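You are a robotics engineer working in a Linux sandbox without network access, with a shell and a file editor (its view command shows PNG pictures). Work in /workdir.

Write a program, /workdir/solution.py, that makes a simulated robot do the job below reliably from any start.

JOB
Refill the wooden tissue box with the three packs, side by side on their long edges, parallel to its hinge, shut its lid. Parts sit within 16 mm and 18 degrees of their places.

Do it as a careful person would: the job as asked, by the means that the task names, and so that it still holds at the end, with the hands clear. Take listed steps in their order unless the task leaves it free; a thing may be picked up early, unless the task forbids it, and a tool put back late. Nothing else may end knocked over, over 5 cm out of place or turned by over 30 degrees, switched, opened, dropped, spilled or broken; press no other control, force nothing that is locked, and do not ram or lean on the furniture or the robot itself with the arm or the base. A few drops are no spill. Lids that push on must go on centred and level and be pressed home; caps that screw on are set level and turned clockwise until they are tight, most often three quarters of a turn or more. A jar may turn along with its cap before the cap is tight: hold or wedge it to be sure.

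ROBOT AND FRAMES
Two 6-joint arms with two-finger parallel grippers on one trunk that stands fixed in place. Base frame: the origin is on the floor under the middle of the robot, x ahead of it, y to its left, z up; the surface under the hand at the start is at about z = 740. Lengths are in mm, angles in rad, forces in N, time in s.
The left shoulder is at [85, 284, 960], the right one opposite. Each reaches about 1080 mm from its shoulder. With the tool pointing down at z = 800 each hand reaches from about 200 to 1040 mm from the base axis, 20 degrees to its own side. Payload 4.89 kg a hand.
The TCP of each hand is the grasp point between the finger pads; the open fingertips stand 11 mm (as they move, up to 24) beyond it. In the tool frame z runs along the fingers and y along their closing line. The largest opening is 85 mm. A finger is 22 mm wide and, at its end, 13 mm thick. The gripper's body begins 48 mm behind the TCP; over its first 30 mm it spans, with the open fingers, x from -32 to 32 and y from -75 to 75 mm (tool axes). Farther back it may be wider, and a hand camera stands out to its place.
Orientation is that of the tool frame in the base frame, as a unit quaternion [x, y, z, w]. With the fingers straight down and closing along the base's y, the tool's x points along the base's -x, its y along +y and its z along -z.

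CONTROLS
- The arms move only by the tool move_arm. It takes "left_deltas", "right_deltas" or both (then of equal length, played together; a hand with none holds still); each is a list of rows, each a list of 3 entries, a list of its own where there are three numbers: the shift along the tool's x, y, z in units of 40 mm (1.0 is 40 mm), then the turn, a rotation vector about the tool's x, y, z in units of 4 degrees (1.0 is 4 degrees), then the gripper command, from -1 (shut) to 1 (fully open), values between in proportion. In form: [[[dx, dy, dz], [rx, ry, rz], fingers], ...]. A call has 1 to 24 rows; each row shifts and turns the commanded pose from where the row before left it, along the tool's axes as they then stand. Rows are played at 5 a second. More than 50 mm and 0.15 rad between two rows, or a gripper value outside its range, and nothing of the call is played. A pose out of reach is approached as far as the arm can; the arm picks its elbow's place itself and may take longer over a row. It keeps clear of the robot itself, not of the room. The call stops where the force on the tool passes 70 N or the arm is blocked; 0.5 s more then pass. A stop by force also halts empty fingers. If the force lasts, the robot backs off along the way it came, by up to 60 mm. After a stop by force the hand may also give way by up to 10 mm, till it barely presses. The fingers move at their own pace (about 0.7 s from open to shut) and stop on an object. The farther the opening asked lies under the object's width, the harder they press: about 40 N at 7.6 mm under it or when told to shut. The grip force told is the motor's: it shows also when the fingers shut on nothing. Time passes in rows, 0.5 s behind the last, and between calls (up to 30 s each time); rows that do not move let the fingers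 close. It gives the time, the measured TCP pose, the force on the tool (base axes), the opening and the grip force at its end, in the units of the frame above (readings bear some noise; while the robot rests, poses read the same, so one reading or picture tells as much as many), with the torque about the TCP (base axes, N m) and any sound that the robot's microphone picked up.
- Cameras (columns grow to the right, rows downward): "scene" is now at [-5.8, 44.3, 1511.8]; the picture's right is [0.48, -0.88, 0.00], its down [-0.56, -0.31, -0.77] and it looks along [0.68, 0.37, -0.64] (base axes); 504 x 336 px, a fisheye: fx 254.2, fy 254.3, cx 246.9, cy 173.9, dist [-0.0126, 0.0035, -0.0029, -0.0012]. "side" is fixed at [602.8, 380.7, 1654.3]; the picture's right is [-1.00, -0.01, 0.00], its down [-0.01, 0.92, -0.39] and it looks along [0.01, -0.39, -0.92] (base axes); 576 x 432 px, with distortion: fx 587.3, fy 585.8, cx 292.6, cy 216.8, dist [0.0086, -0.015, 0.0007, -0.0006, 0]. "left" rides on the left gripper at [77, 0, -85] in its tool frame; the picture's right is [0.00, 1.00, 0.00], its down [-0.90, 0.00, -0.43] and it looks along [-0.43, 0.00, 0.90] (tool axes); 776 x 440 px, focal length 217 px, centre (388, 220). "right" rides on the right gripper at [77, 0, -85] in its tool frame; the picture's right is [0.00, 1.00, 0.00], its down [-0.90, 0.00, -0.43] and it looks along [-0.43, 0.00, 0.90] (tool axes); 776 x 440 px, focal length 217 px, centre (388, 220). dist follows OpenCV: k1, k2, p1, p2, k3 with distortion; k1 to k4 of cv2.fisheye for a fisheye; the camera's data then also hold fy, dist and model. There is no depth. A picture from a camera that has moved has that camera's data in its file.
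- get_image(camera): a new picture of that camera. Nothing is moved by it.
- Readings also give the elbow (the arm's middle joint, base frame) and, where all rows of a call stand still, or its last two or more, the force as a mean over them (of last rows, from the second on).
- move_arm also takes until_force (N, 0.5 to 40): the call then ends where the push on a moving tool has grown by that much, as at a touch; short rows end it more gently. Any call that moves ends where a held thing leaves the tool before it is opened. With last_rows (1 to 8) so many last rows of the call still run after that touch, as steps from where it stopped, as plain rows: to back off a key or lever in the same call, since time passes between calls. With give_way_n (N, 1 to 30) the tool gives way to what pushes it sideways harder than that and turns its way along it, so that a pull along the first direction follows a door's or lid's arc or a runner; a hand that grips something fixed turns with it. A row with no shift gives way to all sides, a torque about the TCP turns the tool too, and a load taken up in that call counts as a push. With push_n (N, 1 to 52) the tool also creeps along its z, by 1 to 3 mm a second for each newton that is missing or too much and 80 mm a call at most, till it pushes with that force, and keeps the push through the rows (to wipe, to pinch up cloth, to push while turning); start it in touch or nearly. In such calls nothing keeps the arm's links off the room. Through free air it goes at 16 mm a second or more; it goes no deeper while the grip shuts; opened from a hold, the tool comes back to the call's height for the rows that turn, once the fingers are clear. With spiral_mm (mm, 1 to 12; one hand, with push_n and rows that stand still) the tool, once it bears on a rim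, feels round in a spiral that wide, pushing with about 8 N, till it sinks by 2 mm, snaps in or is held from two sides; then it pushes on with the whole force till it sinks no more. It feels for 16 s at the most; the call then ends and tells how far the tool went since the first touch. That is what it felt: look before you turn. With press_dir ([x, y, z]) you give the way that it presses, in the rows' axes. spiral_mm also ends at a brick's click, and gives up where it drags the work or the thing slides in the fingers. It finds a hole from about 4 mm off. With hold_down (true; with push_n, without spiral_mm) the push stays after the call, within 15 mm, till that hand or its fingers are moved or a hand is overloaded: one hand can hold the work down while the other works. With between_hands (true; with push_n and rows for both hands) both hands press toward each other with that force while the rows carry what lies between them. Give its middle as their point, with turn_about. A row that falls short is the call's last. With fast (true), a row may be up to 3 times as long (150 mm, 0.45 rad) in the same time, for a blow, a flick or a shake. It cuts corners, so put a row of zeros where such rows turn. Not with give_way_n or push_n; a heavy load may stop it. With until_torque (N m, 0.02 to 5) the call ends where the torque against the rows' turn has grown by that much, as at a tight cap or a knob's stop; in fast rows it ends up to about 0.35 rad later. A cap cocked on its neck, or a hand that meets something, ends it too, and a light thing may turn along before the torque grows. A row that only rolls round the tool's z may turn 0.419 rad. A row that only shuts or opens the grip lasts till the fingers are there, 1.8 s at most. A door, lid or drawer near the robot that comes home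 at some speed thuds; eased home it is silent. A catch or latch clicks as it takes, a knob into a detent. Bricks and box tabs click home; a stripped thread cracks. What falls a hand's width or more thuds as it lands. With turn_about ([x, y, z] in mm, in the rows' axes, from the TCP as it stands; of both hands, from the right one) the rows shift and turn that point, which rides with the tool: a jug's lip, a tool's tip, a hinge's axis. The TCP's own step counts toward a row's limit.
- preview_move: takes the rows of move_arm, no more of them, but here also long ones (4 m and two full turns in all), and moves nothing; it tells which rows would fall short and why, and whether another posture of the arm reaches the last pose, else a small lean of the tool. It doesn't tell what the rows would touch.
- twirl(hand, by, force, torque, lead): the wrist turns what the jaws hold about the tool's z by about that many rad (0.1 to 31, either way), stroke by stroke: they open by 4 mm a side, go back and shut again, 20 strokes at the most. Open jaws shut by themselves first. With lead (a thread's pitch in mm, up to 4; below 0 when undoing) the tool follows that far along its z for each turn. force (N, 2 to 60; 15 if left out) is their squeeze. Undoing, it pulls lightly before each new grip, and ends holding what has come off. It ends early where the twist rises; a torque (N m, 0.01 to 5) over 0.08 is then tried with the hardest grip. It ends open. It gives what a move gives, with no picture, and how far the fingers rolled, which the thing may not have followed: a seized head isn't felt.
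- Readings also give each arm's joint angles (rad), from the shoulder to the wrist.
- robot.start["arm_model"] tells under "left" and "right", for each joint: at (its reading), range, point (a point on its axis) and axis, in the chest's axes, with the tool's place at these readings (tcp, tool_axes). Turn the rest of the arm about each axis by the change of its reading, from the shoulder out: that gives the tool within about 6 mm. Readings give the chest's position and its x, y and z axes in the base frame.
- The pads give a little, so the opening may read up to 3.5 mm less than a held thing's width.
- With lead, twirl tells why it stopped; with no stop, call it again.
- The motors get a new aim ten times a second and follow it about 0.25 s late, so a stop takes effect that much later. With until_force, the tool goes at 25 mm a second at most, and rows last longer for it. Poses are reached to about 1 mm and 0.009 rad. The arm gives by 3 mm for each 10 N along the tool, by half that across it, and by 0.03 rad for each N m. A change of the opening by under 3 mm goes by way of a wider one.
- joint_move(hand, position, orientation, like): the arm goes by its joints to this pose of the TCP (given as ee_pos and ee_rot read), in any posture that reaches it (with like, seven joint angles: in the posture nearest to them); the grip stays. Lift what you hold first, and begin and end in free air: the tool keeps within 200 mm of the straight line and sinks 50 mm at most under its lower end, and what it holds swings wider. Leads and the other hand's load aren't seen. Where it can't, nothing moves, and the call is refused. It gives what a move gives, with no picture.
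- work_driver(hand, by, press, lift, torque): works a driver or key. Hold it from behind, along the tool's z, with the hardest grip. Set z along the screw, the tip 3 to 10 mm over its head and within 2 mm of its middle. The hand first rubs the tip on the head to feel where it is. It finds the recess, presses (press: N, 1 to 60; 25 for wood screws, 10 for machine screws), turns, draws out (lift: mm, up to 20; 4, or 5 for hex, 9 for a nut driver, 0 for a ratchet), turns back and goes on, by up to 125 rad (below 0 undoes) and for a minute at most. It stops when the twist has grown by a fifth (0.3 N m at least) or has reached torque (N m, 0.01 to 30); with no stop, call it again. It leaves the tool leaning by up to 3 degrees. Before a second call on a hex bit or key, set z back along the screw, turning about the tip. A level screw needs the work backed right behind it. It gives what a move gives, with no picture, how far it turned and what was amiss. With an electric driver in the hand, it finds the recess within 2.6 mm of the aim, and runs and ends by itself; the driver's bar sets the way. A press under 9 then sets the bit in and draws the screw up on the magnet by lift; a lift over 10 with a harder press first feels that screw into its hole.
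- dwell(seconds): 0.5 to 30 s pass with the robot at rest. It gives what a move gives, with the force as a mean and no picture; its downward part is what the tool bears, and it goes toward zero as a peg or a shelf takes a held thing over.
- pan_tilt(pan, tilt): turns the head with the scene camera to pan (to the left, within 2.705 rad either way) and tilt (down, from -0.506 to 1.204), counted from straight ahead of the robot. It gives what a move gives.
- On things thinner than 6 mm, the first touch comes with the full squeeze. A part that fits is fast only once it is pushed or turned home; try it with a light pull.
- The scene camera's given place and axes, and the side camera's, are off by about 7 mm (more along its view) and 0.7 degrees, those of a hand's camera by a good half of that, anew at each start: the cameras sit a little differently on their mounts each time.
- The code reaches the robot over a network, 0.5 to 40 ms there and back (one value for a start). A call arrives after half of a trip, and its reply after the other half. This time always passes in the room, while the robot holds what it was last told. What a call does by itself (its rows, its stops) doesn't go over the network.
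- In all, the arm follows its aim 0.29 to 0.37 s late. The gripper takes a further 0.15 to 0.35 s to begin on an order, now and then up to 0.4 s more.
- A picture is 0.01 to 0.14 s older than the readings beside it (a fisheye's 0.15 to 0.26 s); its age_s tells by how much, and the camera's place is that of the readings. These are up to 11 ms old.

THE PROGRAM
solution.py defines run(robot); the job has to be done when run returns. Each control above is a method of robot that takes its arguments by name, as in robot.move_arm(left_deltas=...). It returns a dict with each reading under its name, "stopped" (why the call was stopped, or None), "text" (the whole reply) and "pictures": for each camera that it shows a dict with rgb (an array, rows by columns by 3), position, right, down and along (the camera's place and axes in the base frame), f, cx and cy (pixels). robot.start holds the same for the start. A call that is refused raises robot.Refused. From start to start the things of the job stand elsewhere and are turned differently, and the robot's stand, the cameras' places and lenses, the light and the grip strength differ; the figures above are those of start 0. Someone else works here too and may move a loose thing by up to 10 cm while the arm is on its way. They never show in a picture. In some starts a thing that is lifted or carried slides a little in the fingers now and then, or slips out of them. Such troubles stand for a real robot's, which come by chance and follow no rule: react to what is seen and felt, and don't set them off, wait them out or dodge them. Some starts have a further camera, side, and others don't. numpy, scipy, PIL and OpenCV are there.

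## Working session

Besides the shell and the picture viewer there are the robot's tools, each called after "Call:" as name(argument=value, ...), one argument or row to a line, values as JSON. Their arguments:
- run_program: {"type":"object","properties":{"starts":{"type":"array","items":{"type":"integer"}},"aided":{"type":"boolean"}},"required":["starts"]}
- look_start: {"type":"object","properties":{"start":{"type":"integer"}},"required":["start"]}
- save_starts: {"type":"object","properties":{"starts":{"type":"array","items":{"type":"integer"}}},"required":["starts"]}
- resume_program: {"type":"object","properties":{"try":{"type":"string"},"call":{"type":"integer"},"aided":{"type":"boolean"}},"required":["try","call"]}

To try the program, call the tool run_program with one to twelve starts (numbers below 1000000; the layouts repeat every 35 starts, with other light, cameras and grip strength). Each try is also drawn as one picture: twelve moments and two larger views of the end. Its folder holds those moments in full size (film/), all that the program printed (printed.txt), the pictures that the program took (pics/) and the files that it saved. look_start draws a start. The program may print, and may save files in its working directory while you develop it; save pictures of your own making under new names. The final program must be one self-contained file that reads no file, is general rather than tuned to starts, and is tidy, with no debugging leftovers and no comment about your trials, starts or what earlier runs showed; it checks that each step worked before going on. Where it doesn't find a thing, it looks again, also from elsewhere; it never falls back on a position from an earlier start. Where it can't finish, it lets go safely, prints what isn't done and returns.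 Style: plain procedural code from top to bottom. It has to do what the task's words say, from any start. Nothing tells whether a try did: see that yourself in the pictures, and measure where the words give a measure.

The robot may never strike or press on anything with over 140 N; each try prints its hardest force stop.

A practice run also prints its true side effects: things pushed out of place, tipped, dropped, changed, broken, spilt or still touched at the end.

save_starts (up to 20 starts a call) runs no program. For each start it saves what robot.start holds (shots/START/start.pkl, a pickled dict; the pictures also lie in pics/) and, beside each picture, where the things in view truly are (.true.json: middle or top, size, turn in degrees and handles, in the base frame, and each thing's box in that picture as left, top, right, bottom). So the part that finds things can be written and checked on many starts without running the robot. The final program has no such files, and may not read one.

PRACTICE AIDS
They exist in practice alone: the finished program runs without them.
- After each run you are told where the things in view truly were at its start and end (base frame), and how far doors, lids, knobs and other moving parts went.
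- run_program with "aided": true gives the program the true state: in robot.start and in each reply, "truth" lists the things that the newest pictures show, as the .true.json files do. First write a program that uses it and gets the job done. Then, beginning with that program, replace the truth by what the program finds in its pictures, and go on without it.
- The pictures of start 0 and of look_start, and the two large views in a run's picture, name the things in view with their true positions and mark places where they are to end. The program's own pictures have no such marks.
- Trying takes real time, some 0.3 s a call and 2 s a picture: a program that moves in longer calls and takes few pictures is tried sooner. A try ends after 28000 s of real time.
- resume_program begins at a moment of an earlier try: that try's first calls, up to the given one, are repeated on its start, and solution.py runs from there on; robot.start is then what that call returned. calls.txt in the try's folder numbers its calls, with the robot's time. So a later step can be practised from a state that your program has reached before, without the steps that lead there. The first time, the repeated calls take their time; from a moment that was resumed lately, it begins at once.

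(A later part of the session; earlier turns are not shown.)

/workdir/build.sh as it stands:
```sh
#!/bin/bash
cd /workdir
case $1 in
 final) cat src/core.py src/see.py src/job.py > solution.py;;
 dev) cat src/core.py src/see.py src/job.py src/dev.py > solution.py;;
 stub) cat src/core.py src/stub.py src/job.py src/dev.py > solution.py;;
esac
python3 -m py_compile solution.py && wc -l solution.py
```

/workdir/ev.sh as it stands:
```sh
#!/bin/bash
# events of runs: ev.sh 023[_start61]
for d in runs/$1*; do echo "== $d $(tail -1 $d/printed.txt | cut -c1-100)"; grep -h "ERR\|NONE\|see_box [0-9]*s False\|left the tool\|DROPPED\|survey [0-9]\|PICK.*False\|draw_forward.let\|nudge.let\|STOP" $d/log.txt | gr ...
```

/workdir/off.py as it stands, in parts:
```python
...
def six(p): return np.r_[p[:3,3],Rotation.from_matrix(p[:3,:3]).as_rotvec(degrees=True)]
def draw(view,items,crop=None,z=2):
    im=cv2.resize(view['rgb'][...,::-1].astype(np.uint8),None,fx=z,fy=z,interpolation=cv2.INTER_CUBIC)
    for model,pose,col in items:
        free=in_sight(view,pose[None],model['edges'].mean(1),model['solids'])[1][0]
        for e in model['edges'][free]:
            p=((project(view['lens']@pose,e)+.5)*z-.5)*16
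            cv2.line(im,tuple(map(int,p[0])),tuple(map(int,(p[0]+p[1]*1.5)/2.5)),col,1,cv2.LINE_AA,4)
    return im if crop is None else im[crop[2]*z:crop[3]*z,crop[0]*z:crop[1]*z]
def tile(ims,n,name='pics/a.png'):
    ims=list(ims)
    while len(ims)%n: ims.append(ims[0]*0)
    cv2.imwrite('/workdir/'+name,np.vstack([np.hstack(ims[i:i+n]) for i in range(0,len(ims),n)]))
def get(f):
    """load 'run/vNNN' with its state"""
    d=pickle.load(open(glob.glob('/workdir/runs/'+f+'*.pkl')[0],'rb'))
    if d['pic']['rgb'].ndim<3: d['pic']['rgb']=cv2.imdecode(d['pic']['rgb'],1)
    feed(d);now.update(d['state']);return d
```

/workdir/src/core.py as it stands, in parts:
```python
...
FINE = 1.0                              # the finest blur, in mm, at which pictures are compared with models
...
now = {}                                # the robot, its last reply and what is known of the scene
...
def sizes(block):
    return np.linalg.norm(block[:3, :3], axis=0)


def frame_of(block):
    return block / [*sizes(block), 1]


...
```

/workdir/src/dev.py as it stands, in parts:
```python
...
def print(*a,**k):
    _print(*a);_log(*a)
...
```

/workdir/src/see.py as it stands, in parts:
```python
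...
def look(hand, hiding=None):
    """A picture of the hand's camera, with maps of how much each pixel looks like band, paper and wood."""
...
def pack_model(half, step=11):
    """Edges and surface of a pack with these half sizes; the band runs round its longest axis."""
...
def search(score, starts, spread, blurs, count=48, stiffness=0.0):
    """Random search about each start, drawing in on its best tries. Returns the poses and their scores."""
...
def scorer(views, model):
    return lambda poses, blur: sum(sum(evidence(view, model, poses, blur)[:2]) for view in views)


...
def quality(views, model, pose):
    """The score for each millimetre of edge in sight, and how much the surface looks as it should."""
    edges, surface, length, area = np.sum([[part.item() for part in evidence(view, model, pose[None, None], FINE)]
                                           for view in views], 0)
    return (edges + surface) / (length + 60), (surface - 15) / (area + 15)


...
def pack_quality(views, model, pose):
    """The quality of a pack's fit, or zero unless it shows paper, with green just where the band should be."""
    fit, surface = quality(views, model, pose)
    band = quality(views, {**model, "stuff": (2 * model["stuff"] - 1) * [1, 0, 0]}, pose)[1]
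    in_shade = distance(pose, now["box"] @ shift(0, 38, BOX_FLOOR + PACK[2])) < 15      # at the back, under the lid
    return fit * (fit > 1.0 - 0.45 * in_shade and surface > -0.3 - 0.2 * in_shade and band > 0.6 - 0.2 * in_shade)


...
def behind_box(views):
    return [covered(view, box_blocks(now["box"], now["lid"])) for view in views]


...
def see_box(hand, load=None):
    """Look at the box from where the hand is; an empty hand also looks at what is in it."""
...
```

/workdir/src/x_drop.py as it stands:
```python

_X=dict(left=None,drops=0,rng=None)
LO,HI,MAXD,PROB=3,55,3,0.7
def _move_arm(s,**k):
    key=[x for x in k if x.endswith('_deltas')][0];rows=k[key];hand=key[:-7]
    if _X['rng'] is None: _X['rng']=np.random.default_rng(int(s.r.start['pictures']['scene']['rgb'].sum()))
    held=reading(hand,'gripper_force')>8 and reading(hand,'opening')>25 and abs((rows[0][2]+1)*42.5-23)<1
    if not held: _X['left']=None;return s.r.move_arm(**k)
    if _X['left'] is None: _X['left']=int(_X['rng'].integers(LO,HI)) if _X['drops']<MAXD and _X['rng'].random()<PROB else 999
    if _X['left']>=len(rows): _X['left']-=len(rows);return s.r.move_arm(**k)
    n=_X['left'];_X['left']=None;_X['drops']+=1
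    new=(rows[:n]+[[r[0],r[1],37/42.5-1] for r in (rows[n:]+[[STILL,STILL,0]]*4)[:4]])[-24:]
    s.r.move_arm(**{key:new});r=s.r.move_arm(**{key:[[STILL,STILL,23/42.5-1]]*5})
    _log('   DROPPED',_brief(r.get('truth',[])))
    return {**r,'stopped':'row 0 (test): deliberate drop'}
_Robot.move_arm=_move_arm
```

```bash
cd /workdir; rm -rf runs/01* runs/020* runs/021*; ./build.sh dev && cat src/x_drop.py >> solution.py
```

```text
1391 solution.py
```

Call:
run_program(
  starts=[121,122,123,124,125,126,127,128,129,130],
  aided=true,
)

```text
start 121: the program ran to its end; ended at 307 s after 107 calls; force stops 0; side effects: none; picture: runs/039_start121/film.png
truly, at the start (base frame, mm): wooden tissue box middle [720.0, -235.0, 786.0], turned -141.0 degrees; tissue pack middle [669.0, 26.0, 780.0], turned -88.0 degrees; tissue pack middle [731.0, -97.0, 776.0], turned 19.0 degrees; tissue pack middle [811.0, 39.0, 780.0], turned 88.0 degrees; tissue box lid middle [717.0, -231.0, 829.0], turned to -0.0 degrees (shut 0.0, open 104.0); red checked tea towel middle [740.0, 388.0, 759.0]; pale divider middle [953.0, 260.0, 774.0], turned -90.0 degrees; blue stock tray middle [735.0, 29.0, 748.0], turned -88.0 degrees; dark end board middle [985.0, 260.0, 782.0], turned -90.0 degrees; board stand middle [985.0, 260.0, 752.0], turned -90.0 degrees; dark end board middle [1017.0, 260.0, 782.0], turned -90.0 degrees
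truly, at the end (base frame, mm): wooden tissue box middle [728.0, -243.0, 786.0], turned -140.0 degrees; tissue pack middle [708.0, -218.0, 781.0], turned -139.0 degrees; tissue pack middle [734.0, -247.0, 781.0], turned 40.0 degrees; tissue pack middle [753.0, -273.0, 781.0], turned 41.0 degrees; red checked tea towel middle [740.0, 388.0, 759.0]; yellow dish cloth middle [796.0, -564.0, 762.0]; tissue box lid middle [725.0, -239.0, 829.0], turned to -0.0 degrees (shut 0.0, open 104.0); bamboo linen crate middle [800.0, -590.0, 765.0], turned -90.0 degrees
truly, parts that move: tissue box lid turns from 0 (shut) to 104 (open) degrees: -0 at the start, -0 to 104 on the way, -0 at the end
Done: the three packs are in the box and its lid is shut.

start 122: the program ran to its end; ended at 654 s after 220 calls; force stops 0; side effects: none; picture: runs/039_start122/film.png
truly, at the start (base frame, mm): wooden tissue box middle [873.0, -204.0, 786.0], turned -80.0 degrees; tissue pack middle [747.0, 45.0, 776.0], turned 106.0 degrees; tissue pack middle [876.0, 70.0, 780.0], turned -107.0 degrees; tissue pack middle [967.0, 57.0, 780.0], turned -92.0 degrees; tissue box lid middle [869.0, -204.0, 829.0], turned to -0.0 degrees (shut 0.0, open 104.0)
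truly, at the end (base frame, mm): wooden tissue box middle [882.0, -201.0, 786.0], turned -79.0 degrees; tissue pack middle [921.0, -193.0, 781.0], turned -79.0 degrees; tissue pack middle [885.0, -199.0, 781.0], turned 100.0 degrees; tissue pack middle [845.0, -203.0, 781.0], turned 99.0 degrees
truly, parts that move: tissue box lid turns from 0 (shut) to 104 (open) degrees: -0 at the start, -0 to 104 on the way, -0 at the end
Done: the three packs are in the box and its lid is shut.

start 123: the program ran to its end; ended at 568 s after 175 calls; force stops 0; side effects: none; picture: runs/039_start123/film.png
truly, at the start (base frame, mm): wooden tissue box middle [773.0, -47.0, 786.0], turned -32.0 degrees; tissue pack middle [714.0, 259.0, 776.0], turned -15.0 degrees; tissue pack middle [829.0, 158.0, 780.0], turned 84.0 degrees; tissue pack middle [881.0, 197.0, 776.0], turned -93.0 degrees; tissue box lid middle [770.0, -51.0, 829.0], turned to -0.0 degrees (shut 0.0, open 104.0)
truly, at the end (base frame, mm): wooden tissue box middle [777.0, -39.0, 786.0], turned -32.0 degrees; tissue pack middle [755.0, -74.0, 781.0], turned -32.0 degrees; tissue pack middle [797.0, -15.0, 781.0], turned 148.0 degrees; tissue pack middle [773.0, -42.0, 781.0], turned 147.0 degrees; red checked tea towel middle [740.0, 538.0, 759.0]; yellow dish cloth middle [796.0, -414.0, 762.0]; bamboo linen crate middle [800.0, -440.0, 765.0], turned -90.0 degrees
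truly, parts that move: tissue box lid turns from 0 (shut) to 104 (open) degrees: -0 at the start, -0 to 104 on the way, -0 at the end
Done: the three packs are in the box and its lid is shut.

start 124: the program ran to its end; ended at 2047 s after 545 calls; force stops 0; side effects: none; picture: runs/039_start124/film.png
truly, at the start (base frame, mm): wooden tissue box middle [736.0, -196.0, 786.0], turned -16.0 degrees; tissue pack middle [660.0, 133.0, 776.0], turned 74.0 degrees; tissue pack middle [808.0, 101.0, 780.0], turned 12.0 degrees; tissue pack middle [795.0, -6.0, 776.0], turned 148.0 degrees; tissue box lid middle [734.0, -200.0, 829.0], turned to -0.0 degrees (shut 0.0, open 104.0); yellow dish cloth middle [846.0, -464.0, 762.0]; red checked tea towel middle [790.0, 488.0, 759.0]; bamboo linen crate middle [850.0, -490.0, 765.0], turned -90.0 degrees; blue stock tray middle [815.0, 127.0, 748.0], turned -90.0 degrees; pale divider middle [1003.0, 360.0, 774.0], turned -90.0 degrees
truly, at the end (base frame, mm): wooden tissue box middle [787.0, -254.0, 786.0], turned -11.0 degrees; tissue pack middle [794.0, -214.0, 781.0], turned -11.0 degrees; tissue pack middle [789.0, -251.0, 782.0], turned -11.0 degrees; tissue pack middle [784.0, -298.0, 837.0], turned 169.0 degrees; red checked tea towel middle [790.0, 488.0, 759.0]; yellow dish cloth middle [846.0, -464.0, 762.0]; bamboo linen crate middle [850.0, -490.0, 765.0], turned -90.0 degrees
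truly, parts that move: tissue box lid turns from 0 (shut) to 104 (open) degrees: -0 at the start, -0 to 104 on the way, 104 at the end
Not done: 1 of 3 packs are in place and the job is not finished: the packs did not go in.

start 125: the program ran to its end; ended at 659 s after 204 calls; force stops 0; side effects: none; picture: runs/039_start125/film.png
truly, at the start (base frame, mm): wooden tissue box middle [852.0, -108.0, 786.0], turned -20.0 degrees; tissue pack middle [810.0, 212.0, 780.0], turned -62.0 degrees; tissue pack middle [869.0, 243.0, 780.0], turned -62.0 degrees; tissue pack middle [927.0, 274.0, 780.0], turned -62.0 degrees; tissue box lid middle [850.0, -112.0, 829.0], turned to -0.0 degrees (shut 0.0, open 104.0); blue stock tray middle [869.0, 243.0, 748.0], turned -62.0 degrees
truly, at the end (base frame, mm): wooden tissue box middle [872.0, -109.0, 786.0], turned -10.0 degrees; tissue pack middle [878.0, -69.0, 781.0], turned -10.0 degrees; tissue pack middle [874.0, -104.0, 781.0], turned -9.0 degrees; tissue pack middle [862.0, -142.0, 781.0], turned -10.0 degrees; red checked tea towel middle [840.0, 588.0, 759.0]
truly, parts that move: tissue box lid turns from 0 (shut) to 104 (open) degrees: -0 at the start, -0 to 104 on the way, -0 at the end
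Done: the three packs are in the box and its lid is shut.

start 126: the program ran to its end; ended at 487 s after 145 calls; force stops 0; side effects: none; picture: runs/039_start126/film.png
truly, at the start (base frame, mm): wooden tissue box middle [745.0, -76.0, 786.0], turned 1.0 degrees; tissue pack middle [674.0, 161.0, 776.0], turned 52.0 degrees; tissue pack middle [818.0, 120.0, 780.0], turned -79.0 degrees; tissue pack middle [883.0, 132.0, 780.0], turned -79.0 degrees; tissue box lid middle [745.0, -80.0, 829.0], turned to -0.0 degrees (shut 0.0, open 104.0); blue stock tray middle [818.0, 120.0, 748.0], turned -79.0 degrees; red checked tea towel middle [790.0, 488.0, 759.0]
truly, at the end (base frame, mm): wooden tissue box middle [743.0, -65.0, 786.0], turned 1.0 degrees; tissue pack middle [742.0, -25.0, 781.0], turned 1.0 degrees; tissue pack middle [743.0, -63.0, 781.0], turned 1.0 degrees; tissue pack middle [741.0, -104.0, 781.0], turned 0.0 degrees; red checked tea towel middle [790.0, 488.0, 759.0]; yellow dish cloth middle [846.0, -464.0, 762.0]; bamboo linen crate middle [850.0, -490.0, 765.0], turned -90.0 degrees
truly, parts that move: tissue box lid turns from 0 (shut) to 104 (open) degrees: -0 at the start, -0 to 104 on the way, -0 at the end
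Done: the three packs are in the box and its lid is shut.

start 127: the program ran to its end; ended at 678 s after 205 calls; force stops 0; side effects: tissue pack on the floor; picture: runs/039_start127/film.png
truly, at the start (base frame, mm): wooden tissue box middle [816.0, 31.0, 786.0], turned -36.0 degrees; tissue pack middle [789.0, 250.0, 780.0], turned -98.0 degrees; tissue pack middle [914.0, 329.0, 776.0], turned 162.0 degrees; tissue pack middle [920.0, 231.0, 780.0], turned -98.0 degrees; tissue box lid middle [813.0, 28.0, 829.0], turned to -0.0 degrees (shut 0.0, open 104.0)
truly, at the end (base frame, mm): wooden tissue box middle [818.0, 36.0, 786.0], turned -36.0 degrees; tissue pack middle [841.0, 67.0, 781.0], turned 144.0 degrees; tissue pack middle [821.0, 41.0, 781.0], turned 144.0 degrees; tissue pack middle [361.0, -44.0, 16.0], turned -155.0 degrees; red checked tea towel middle [840.0, 588.0, 759.0]
truly, parts that move: tissue box lid turns from 0 (shut) to 104 (open) degrees: -0 at the start, -0 to 104 on the way, 104 at the end
Not done: 2 of 3 packs are in place and the job is not finished: no further pack could be found and gripped.

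start 128: the program ran to its end; ended at 484 s after 147 calls; force stops 0; side effects: none; picture: runs/039_start128/film.png
truly, at the start (base frame, mm): wooden tissue box middle [845.0, -111.0, 786.0], turned 101.0 degrees; tissue pack middle [664.0, 80.0, 776.0], turned -45.0 degrees; tissue pack middle [826.0, 218.0, 780.0], turned -101.0 degrees; tissue pack middle [865.0, 48.0, 776.0], turned -124.0 degrees; tissue box lid middle [849.0, -111.0, 829.0], turned to -0.0 degrees (shut 0.0, open 104.0); blue stock tray middle [826.0, 218.0, 748.0], turned -101.0 degrees; red checked tea towel middle [790.0, 538.0, 759.0]
truly, at the end (base frame, mm): wooden tissue box middle [841.0, -113.0, 786.0], turned 101.0 degrees; tissue pack middle [800.0, -120.0, 781.0], turned -79.0 degrees; tissue pack middle [876.0, -112.0, 781.0], turned -78.0 degrees; tissue pack middle [837.0, -114.0, 781.0], turned -78.0 degrees; red checked tea towel middle [790.0, 538.0, 759.0]; yellow dish cloth middle [846.0, -414.0, 762.0]; bamboo linen crate middle [850.0, -440.0, 765.0], turned -90.0 degrees
truly, parts that move: tissue box lid turns from 0 (shut) to 104 (open) degrees: -0 at the start, -0 to 104 on the way, -0 at the end
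Done: the three packs are in the box and its lid is shut.

start 129: the program ran to its end; ended at 594 s after 191 calls; force stops 0; side effects: none; picture: runs/039_start129/film.png
truly, at the start (base frame, mm): wooden tissue box middle [868.0, -148.0, 786.0], turned -10.0 degrees; tissue pack middle [823.0, 191.0, 780.0], turned 83.0 degrees; tissue pack middle [802.0, 25.0, 776.0], turned 108.0 degrees; tissue pack middle [931.0, 187.0, 780.0], turned -90.0 degrees; tissue box lid middle [867.0, -152.0, 829.0], turned to -0.0 degrees (shut 0.0, open 104.0); red checked tea towel middle [840.0, 538.0, 759.0]; blue stock tray middle [865.0, 187.0, 748.0], turned -90.0 degrees
truly, at the end (base frame, mm): wooden tissue box middle [868.0, -137.0, 786.0], turned -8.0 degrees; tissue pack middle [862.0, -173.0, 781.0], turned 169.0 degrees; tissue pack middle [873.0, -98.0, 781.0], turned 172.0 degrees; tissue pack middle [865.0, -134.0, 781.0], turned -7.0 degrees; red checked tea towel middle [840.0, 538.0, 759.0]
truly, parts that move: tissue box lid turns from 0 (shut) to 104 (open) degrees: -0 at the start, -0 to 104 on the way, -0 at the end
Done: the three packs are in the box and its lid is shut.

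start 130: the program ran to its end; ended at 582 s after 198 calls; force stops 0; side effects: none; picture: runs/039_start130/film.png
truly, at the start (base frame, mm): wooden tissue box middle [820.0, -170.0, 786.0], turned 56.0 degrees; tissue pack middle [722.0, 13.0, 776.0], turned -147.0 degrees; tissue pack middle [777.0, 207.0, 780.0], turned -114.0 degrees; tissue pack middle [855.0, 5.0, 776.0], turned 2.0 degrees; tissue box lid middle [823.0, -173.0, 829.0], turned to -0.0 degrees (shut 0.0, open 104.0); blue stock tray middle [777.0, 207.0, 748.0], turned -114.0 degrees; red checked tea towel middle [790.0, 538.0, 759.0]
truly, at the end (base frame, mm): wooden tissue box middle [811.0, -166.0, 786.0], turned 57.0 degrees; tissue pack middle [776.0, -144.0, 781.0], turned -123.0 degrees; tissue pack middle [841.0, -189.0, 781.0], turned 57.0 degrees; tissue pack middle [807.0, -165.0, 781.0], turned 58.0 degrees; red checked tea towel middle [790.0, 538.0, 759.0]; yellow dish cloth middle [846.0, -414.0, 762.0]; bamboo linen crate middle [850.0, -440.0, 765.0], turned -90.0 degrees
truly, parts that move: tissue box lid turns from 0 (shut) to 104 (open) degrees: -0 at the start, -0 to 104 on the way, -0 at the end
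Done: the three packs are in the box and its lid is shut.
```

```bash
cd /workdir; H=34 W=170 ./ev.sh 039_start124;  H=14 W=190 ./ev.sh 039_start127
```

```text
== runs/039_start124 Not done: 1 of 3 packs are in place and the job is not finished: the packs did not go in.
 DROPPED in(-1,41,781,0) in(1,3,782,0) in(5,-44,837,0,t60)
 v35 survey 25s True (786,-255,832,-1) lid 104.0 in (6,-43,3,-0,t29,h32) (1,35,-51,1,h73) e1.6 loose 
 PICK right (784,-299,835,-11,t29,h32) False
 v47 survey 21s True (786,-255,832,-1) lid 104.0 in (7,-43,2,0,t29,h32) (0,34,-51,0,h73) e1.6 loose 
 PICK right (785,-299,834,-10,t29,h32) False
 v59 survey 21s True (786,-255,832,-1) lid 104.0 in (6,-44,3,0,t29,h32) (-0,34,-51,-1,h73) e1.7 loose 
 PICK right (784,-299,835,-11,t29,h32) False
 v71 survey 21s True (786,-255,832,-1) lid 104.0 in (8,-43,1,0,t29,h32) (1,34,-51,-0,h73) e1.6 loose 
 PICK right (785,-299,833,-10,t29,h32) False
 v83 survey 20s True (786,-255,832,-1) lid 104.0 in (6,-44,4,-0,t30,h32) (1,35,-51,1,h73) e1.8 loose 
 PICK right (784,-299,836,-11,t30,h32) False
 v95 survey 22s True (786,-255,832,-1) lid 104.0 in (6,-44,3,-0,t29,h32) (-0,34,-51,-1,h73) e1.5 loose 
 PICK right (784,-299,835,-11,t29,h32) False
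 v107 survey 21s True (786,-255,832,-1) lid 104.0 in (6,-43,3,0,t30,h32) (1,34,-51,-0,h73) e1.7 loose 
 PICK right (784,-299,835,-11,t30,h32) False
 v119 survey 26s True (786,-255,832,-1) lid 104.0 in (7,-43,2,0,t28,h32) (1,34,-51,-0,h73) e1.5 loose 
 PICK right (785,-299,834,-10,t28,h32) False
 PICK right (785,-299,835,-11,t29,h32) False
 v122 see_pack 2s NONE
 v133 survey 22s True (786,-255,832,-1) lid 104.0 in (8,-43,1,-0,t29,h32) (0,34,-51,-1,h73) e1.5 loose 
 PICK right (785,-299,833,-11,t29,h32) False
 v145 survey 21s True (786,-255,832,-1) lid 104.0 in (6,-43,4,0,t29,h32) (0,34,-51,0,h73) e1.7 loose 
 PICK right (784,-299,836,-11,t29,h32) False
 v147 see_pack 2s NONE
 v158 survey 23s True (786,-255,832,-1) lid 104.0 in (7,-44,2,0,t29,h32) (1,34,-51,0,h73) e1.3 loose 
 PICK right (785,-299,834,-11,t29,h32) False
 v170 survey 24s True (786,-255,832,-1) lid 104.0 in (6,-44,3,0,t30,h32) (-0,34,-51,-1,h73) e1.5 loose 
 PICK right (784,-299,835,-11,t30,h32) False
 v182 survey 20s True (786,-255,832,-1) lid 104.0 in (7,-44,3,0,t29,h32) (1,34,-51,-0,h73) e1.4 loose 
 PICK right (785,-299,835,-11,t29,h32) False
 v194 survey 22s True (786,-255,832,-1) lid 104.0 in (7,-44,1,0,t29,h32) (0,34,-51,-1,h73) e1.7 loose 
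 PICK right (785,-299,833,-11,t29,h32) False
 v206 survey 22s True (786,-255,832,-1) lid 104.0 in (7,-43,2,0,t30,h32) (0,34,-51,0,h73) e1.6 loose 
 PICK right (785,-299,834,-11,t30,h32) False
== runs/039_start127 Not done: 2 of 3 packs are in place and the job is not finished: no further pack could be found and 
 DROPPED in(0,39,781,0) p(914,329,776,162) p(717,114,756,129,t90)
 v18 survey 10s True (817,36,832,-3) lid 104.0 in (1,40,-51,0,h73) e0.9 loose (715,114,755,-51,h32) (914,330,775,-18,h73)
 PICK right (715,114,755,-51,h32) False
 307.6 r pick [694 142 862] e3.0 o63.7/0.0 F0.7 in(0,39,781,0) in(-1,6,781,0) SLIP
 v27 survey 9s True (817,36,832,-3) lid 104.0 in (0,6,-51,0,h73) (1,38,-51,-0,h73) e0.8 loose (715,116,755,-49,h32)
 PICK right (715,116,755,-49,h32) False
 373.8 r lower_onto [702 130 833] e15.3 o72.7/39.2 F1.8 in(0,39,781,0) in(-1,6,781,0) STOP
 PICK right (711,136,796,-60,h106) False
 DROPPED in(0,39,781,0) in(-1,6,781,0) p(361,-44,16,-155,t90)
 v43 survey 47s True (817,36,832,-3) lid 104.0 in (0,6,-51,0,h73) (1,38,-51,-0,h73) e0.6 loose 
 v54 survey 53s True (817,36,832,-3) lid 104.0 in (0,8,-51,0,h73) (1,40,-51,-0,h73) e0.6 loose 
 v65 survey 46s True (817,36,832,-3) lid 104.0 in (0,6,-51,0,h73) (1,41,-51,0,h73) e0.7 loose 
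```

```bash
cd /workdir; grep -n "DROPPED" runs/039_start124/log.txt | cut -c1-40; awk '/DROPPED/{c++} c>=1' runs/039_start124/log.txt | sed -E 's/  */ /g; s/,t0//g; s/ box\([^)]*\) lid 104.0//' | grep -v "survey.travel\|park.travel" | head -32 | cut -c1-190; ls runs/039_start124/v02* | tr '\n' ' '
```

```text
97:   DROPPED  box(787,-254,786,-11,t0) 
 DROPPED in(-1,41,781,0) in(1,3,782,0) in(5,-44,837,0,t60)
 275.0 r carry_to_box.travel [ 781 -286 1006] e71.4 o23.5/0.1 F0.5 in(-1,41,781,0) in(1,3,782,0) in(5,-44,837,0,t60) STOP ): deliberate drop 
 277.2 r approach_box.travel [ 775 -312 974] e0.8 o59.9/0.0 F1.2 in(-1,41,781,0) in(1,3,782,0) in(5,-44,837,0,t60) 
 v25 see_box 8s True (786,-255,832,-1) lid 104.0 in (6,-43,3,-0,t29,h32) (1,35,-51,1,h73) e0.8
 v35 survey 25s True (786,-255,832,-1) lid 104.0 in (6,-43,3,-0,t29,h32) (1,35,-51,1,h73) e1.6 loose 
 PICK right (784,-299,835,-11,t29,h32) False
 347.8 r pick.travel [ 705 -268 896] e1.3 o82.2/0.1 F1.0 in(-1,41,781,0) in(1,3,782,0) in(5,-44,837,0,t60) 
 v36 see_box 3s True (786,-253,832,-1) lid 104.0 in (1,36,-51,5,h73) e1.3
 v36 see_pack 3s (793,-218,781,-6,h73) e3.6 all 
 380.8 r approach_box.travel [ 777 -310 974] e1.3 o60.0/0.1 F1.0 in(-1,41,781,0) in(1,3,782,0) in(5,-44,837,0,t60) 
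 v37 see_box 8s True (786,-254,832,-1) lid 104.0 in (7,-43,2,0,t29,h32) (0,34,-51,0,h73) e1.1
 v47 survey 21s True (786,-255,832,-1) lid 104.0 in (7,-43,2,0,t29,h32) (0,34,-51,0,h73) e1.6 loose 
 PICK right (785,-299,834,-10,t29,h32) False
 447.1 r pick.travel [ 707 -270 895] e1.8 o81.9/0.0 F0.8 in(-1,41,781,0) in(1,3,782,0) in(5,-44,837,0,t60) 
 v48 see_box 3s True (786,-253,832,-1) lid 104.0 in (3,40,-51,1,h73) e1.3
 v48 see_pack 3s (796,-214,781,-10,h73) e2.1 all 
 480.1 r approach_box.travel [ 775 -311 974] e1.1 o60.2/0.1 F1.1 in(-1,41,781,0) in(1,3,782,0) in(5,-44,837,0,t60) 
 v49 see_box 10s True (786,-255,832,-1) lid 104.0 in (6,-44,3,0,t29,h32) (-0,34,-51,-1,h73) e0.9
 v59 survey 21s True (786,-255,832,-1) lid 104.0 in (6,-44,3,0,t29,h32) (-0,34,-51,-1,h73) e1.7 loose 
 PICK right (784,-299,835,-11,t29,h32) False
 547.7 r pick.travel [ 706 -268 896] e1.3 o85.3/0.1 F0.8 in(-1,41,781,0) in(1,3,782,0) in(5,-44,837,0,t60) 
 v60 see_box 3s True (786,-253,832,-1) lid 104.0 in (3,41,-51,1,h73) e1.1
 v60 see_pack 3s (796,-214,781,-10,h73) e2.3 all 
 580.7 r approach_box.travel [ 776 -311 974] e0.9 o60.0/0.1 F1.1 in(-1,41,781,0) in(1,3,782,0) in(5,-44,837,0,t60) 
 v61 see_box 8s True (786,-254,832,-1) lid 104.0 in (8,-43,1,0,t29,h32) (1,34,-51,-0,h73) e1.0
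 v71 survey 21s True (786,-255,832,-1) lid 104.0 in (8,-43,1,0,t29,h32) (1,34,-51,-0,h73) e1.6 loose 
 PICK right (785,-299,833,-10,t29,h32) False
 647.0 r pick.travel [ 706 -268 892] e0.6 o81.8/0.2 F0.7 in(-1,41,781,0) in(1,3,782,0) in(5,-44,837,0,t60) 
 v72 see_box 3s True (786,-253,832,-1) lid 104.0 in (1,37,-51,6,h73) e1.2
 v72 see_pack 3s (794,-217,781,-4,h73) e3.0 all 
 680.2 r approach_box.travel [ 775 -312 975] e1.6 o60.1/0.0 F1.3 in(-1,41,781,0) in(1,3,782,0) in(5,-44,837,0,t60) 
 v73 see_box 8s True (786,-255,832,-1) lid 104.0 in (6,-44,4,-0,t30,h32) (1,35,-51,1,h73) e0.9
runs/039_start124/v020_see_load.pkl runs/039_start124/v021_see_box.pkl runs/039_start124/v022_see_box.pkl runs/039_start124/v023_see_pack.pkl runs/039_start124/v024_see_load.pkl runs/039_start124/v025_see_box.pkl runs/039_start124/v026_survey.pkl runs/039_start124/v027_survey.pkl runs/039_start124/v028_survey.pkl runs/039_start124/v029_survey.pkl 
```

```bash
cd /workdir; python3 - <<'EOF'
import glob,re
n=0;runs=0
for d in sorted(glob.glob('runs/0*')):
    try: L=open(d+'/log.txt').read().splitlines()
    except: continue
    runs+=1
    for i,l in enumerate(L):
        if 'held thing left' in l and 'raise_lid' not in l:
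            m=re.match(r'\s*([\d.]+) (\w) (\S+)\s+\[(.*?)\]',l);b=re.search(r'box\((-?\d+),(-?\d+)',l)
            p=list(map(int,m[4].split()));dist=((p[0]-int(b[1]))**2+(p[1]-int(b[2]))**2)**.5 if b else -1
            t=re.findall(r'(in|p)\(([^)]*),t([1-9]\d*)\)',l)
            print(d[5:],m[3][:9],p[2],int(dist),[(x[0],x[2]) for x in t],end=' | ');n+=1
print('\n',n,runs)
EOF
```

```text
022_start59 carry_to_ 963 18 [] | 023_start62 lower_ont 866 171 [('p', '90')] | 023_start65 pick 909 183 [] | 025_start60 carry_to_ 925 19 [] | 026_start71 stow 883 20 [] | 027_start74 pick 943 171 [('p', '90')] | 028_start80 pick 918 19 [] | 029_start83 carry_to_ 956 35 [] | 030_start98 carry_to_ 932 171 [] | 031_start101 carry_to_ 937 177 [] | 031_start108 pick 914 283 [] | 031_start108 pick 912 281 [] | 034_start112 set_down. 990 180 [('p', '90')] | 034_start117 carry_to_ 926 30 [('p', '90'), ('p', '89')] | 039_start127 pick 862 163 [('p', '90')] | 039_start128 stow 851 20 [] | 039_start128 pick 918 20 [] | 
 17 103
```

```bash
cd /workdir; export OMP_NUM_THREADS=1 OPENBLAS_NUM_THREADS=1; cat > t30.py <<'EOF'
exec(open('off.py').read())
ims=[]
for f in sys.argv[1:]:
    d=get(f);v=look(d['hand']);old=[now['box']@p for p in now['stowed']]
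    ok=see_box(d['hand']);print(f,ok,[np.round(six(frame_of(p))) for p in now['stowed']])
    views=behind_box([v])
    for p in old:
        m=pack_model(sizes(p));(pose,),_=search(scorer(views,m),frame_of(p)[None],[3,3,3,3,3,3],[3,2,1.4,FINE,FINE])
        print('  refit',six(np.linalg.inv(frame_of(p))@pose),np.round(quality(views,m,pose),2),round(pack_quality(views,m,pose),2))
    ims.append(draw(v,[(pack_model(sizes(p)),frame_of(now['box']@p),(0,0,255)) for p in now['stowed']],(188,588,40,340),2))
tile(ims,2)
EOF
python3 t30.py 039_start124/v025 039_start124/v036
```

```text
039_start124/v025 True [array([  6., -43.,   3.,   1.,  45., 174.]), array([   1.,   35.,  -51.,   -0.,   -0., -179.])]
  refit [-1.   0.5 -0.4 -0.4 -3.   2.5] [0.2 0. ] 0.0
  refit [-1.3  7.7 -1.6  2.3 -0.   1.5] [1.1 0.1] 1.13
039_start124/v036 True [array([   1.,   36.,  -51.,   -0.,   -0., -175.])]
  refit [-2.  -0.6  0.9  0.6  0.5  0.5] [1.7 0.2] 1.7
  refit [-0.1 -0.1 -0.2  1.8 -1.  -0.1] [0.8 0.1] 0.79
```

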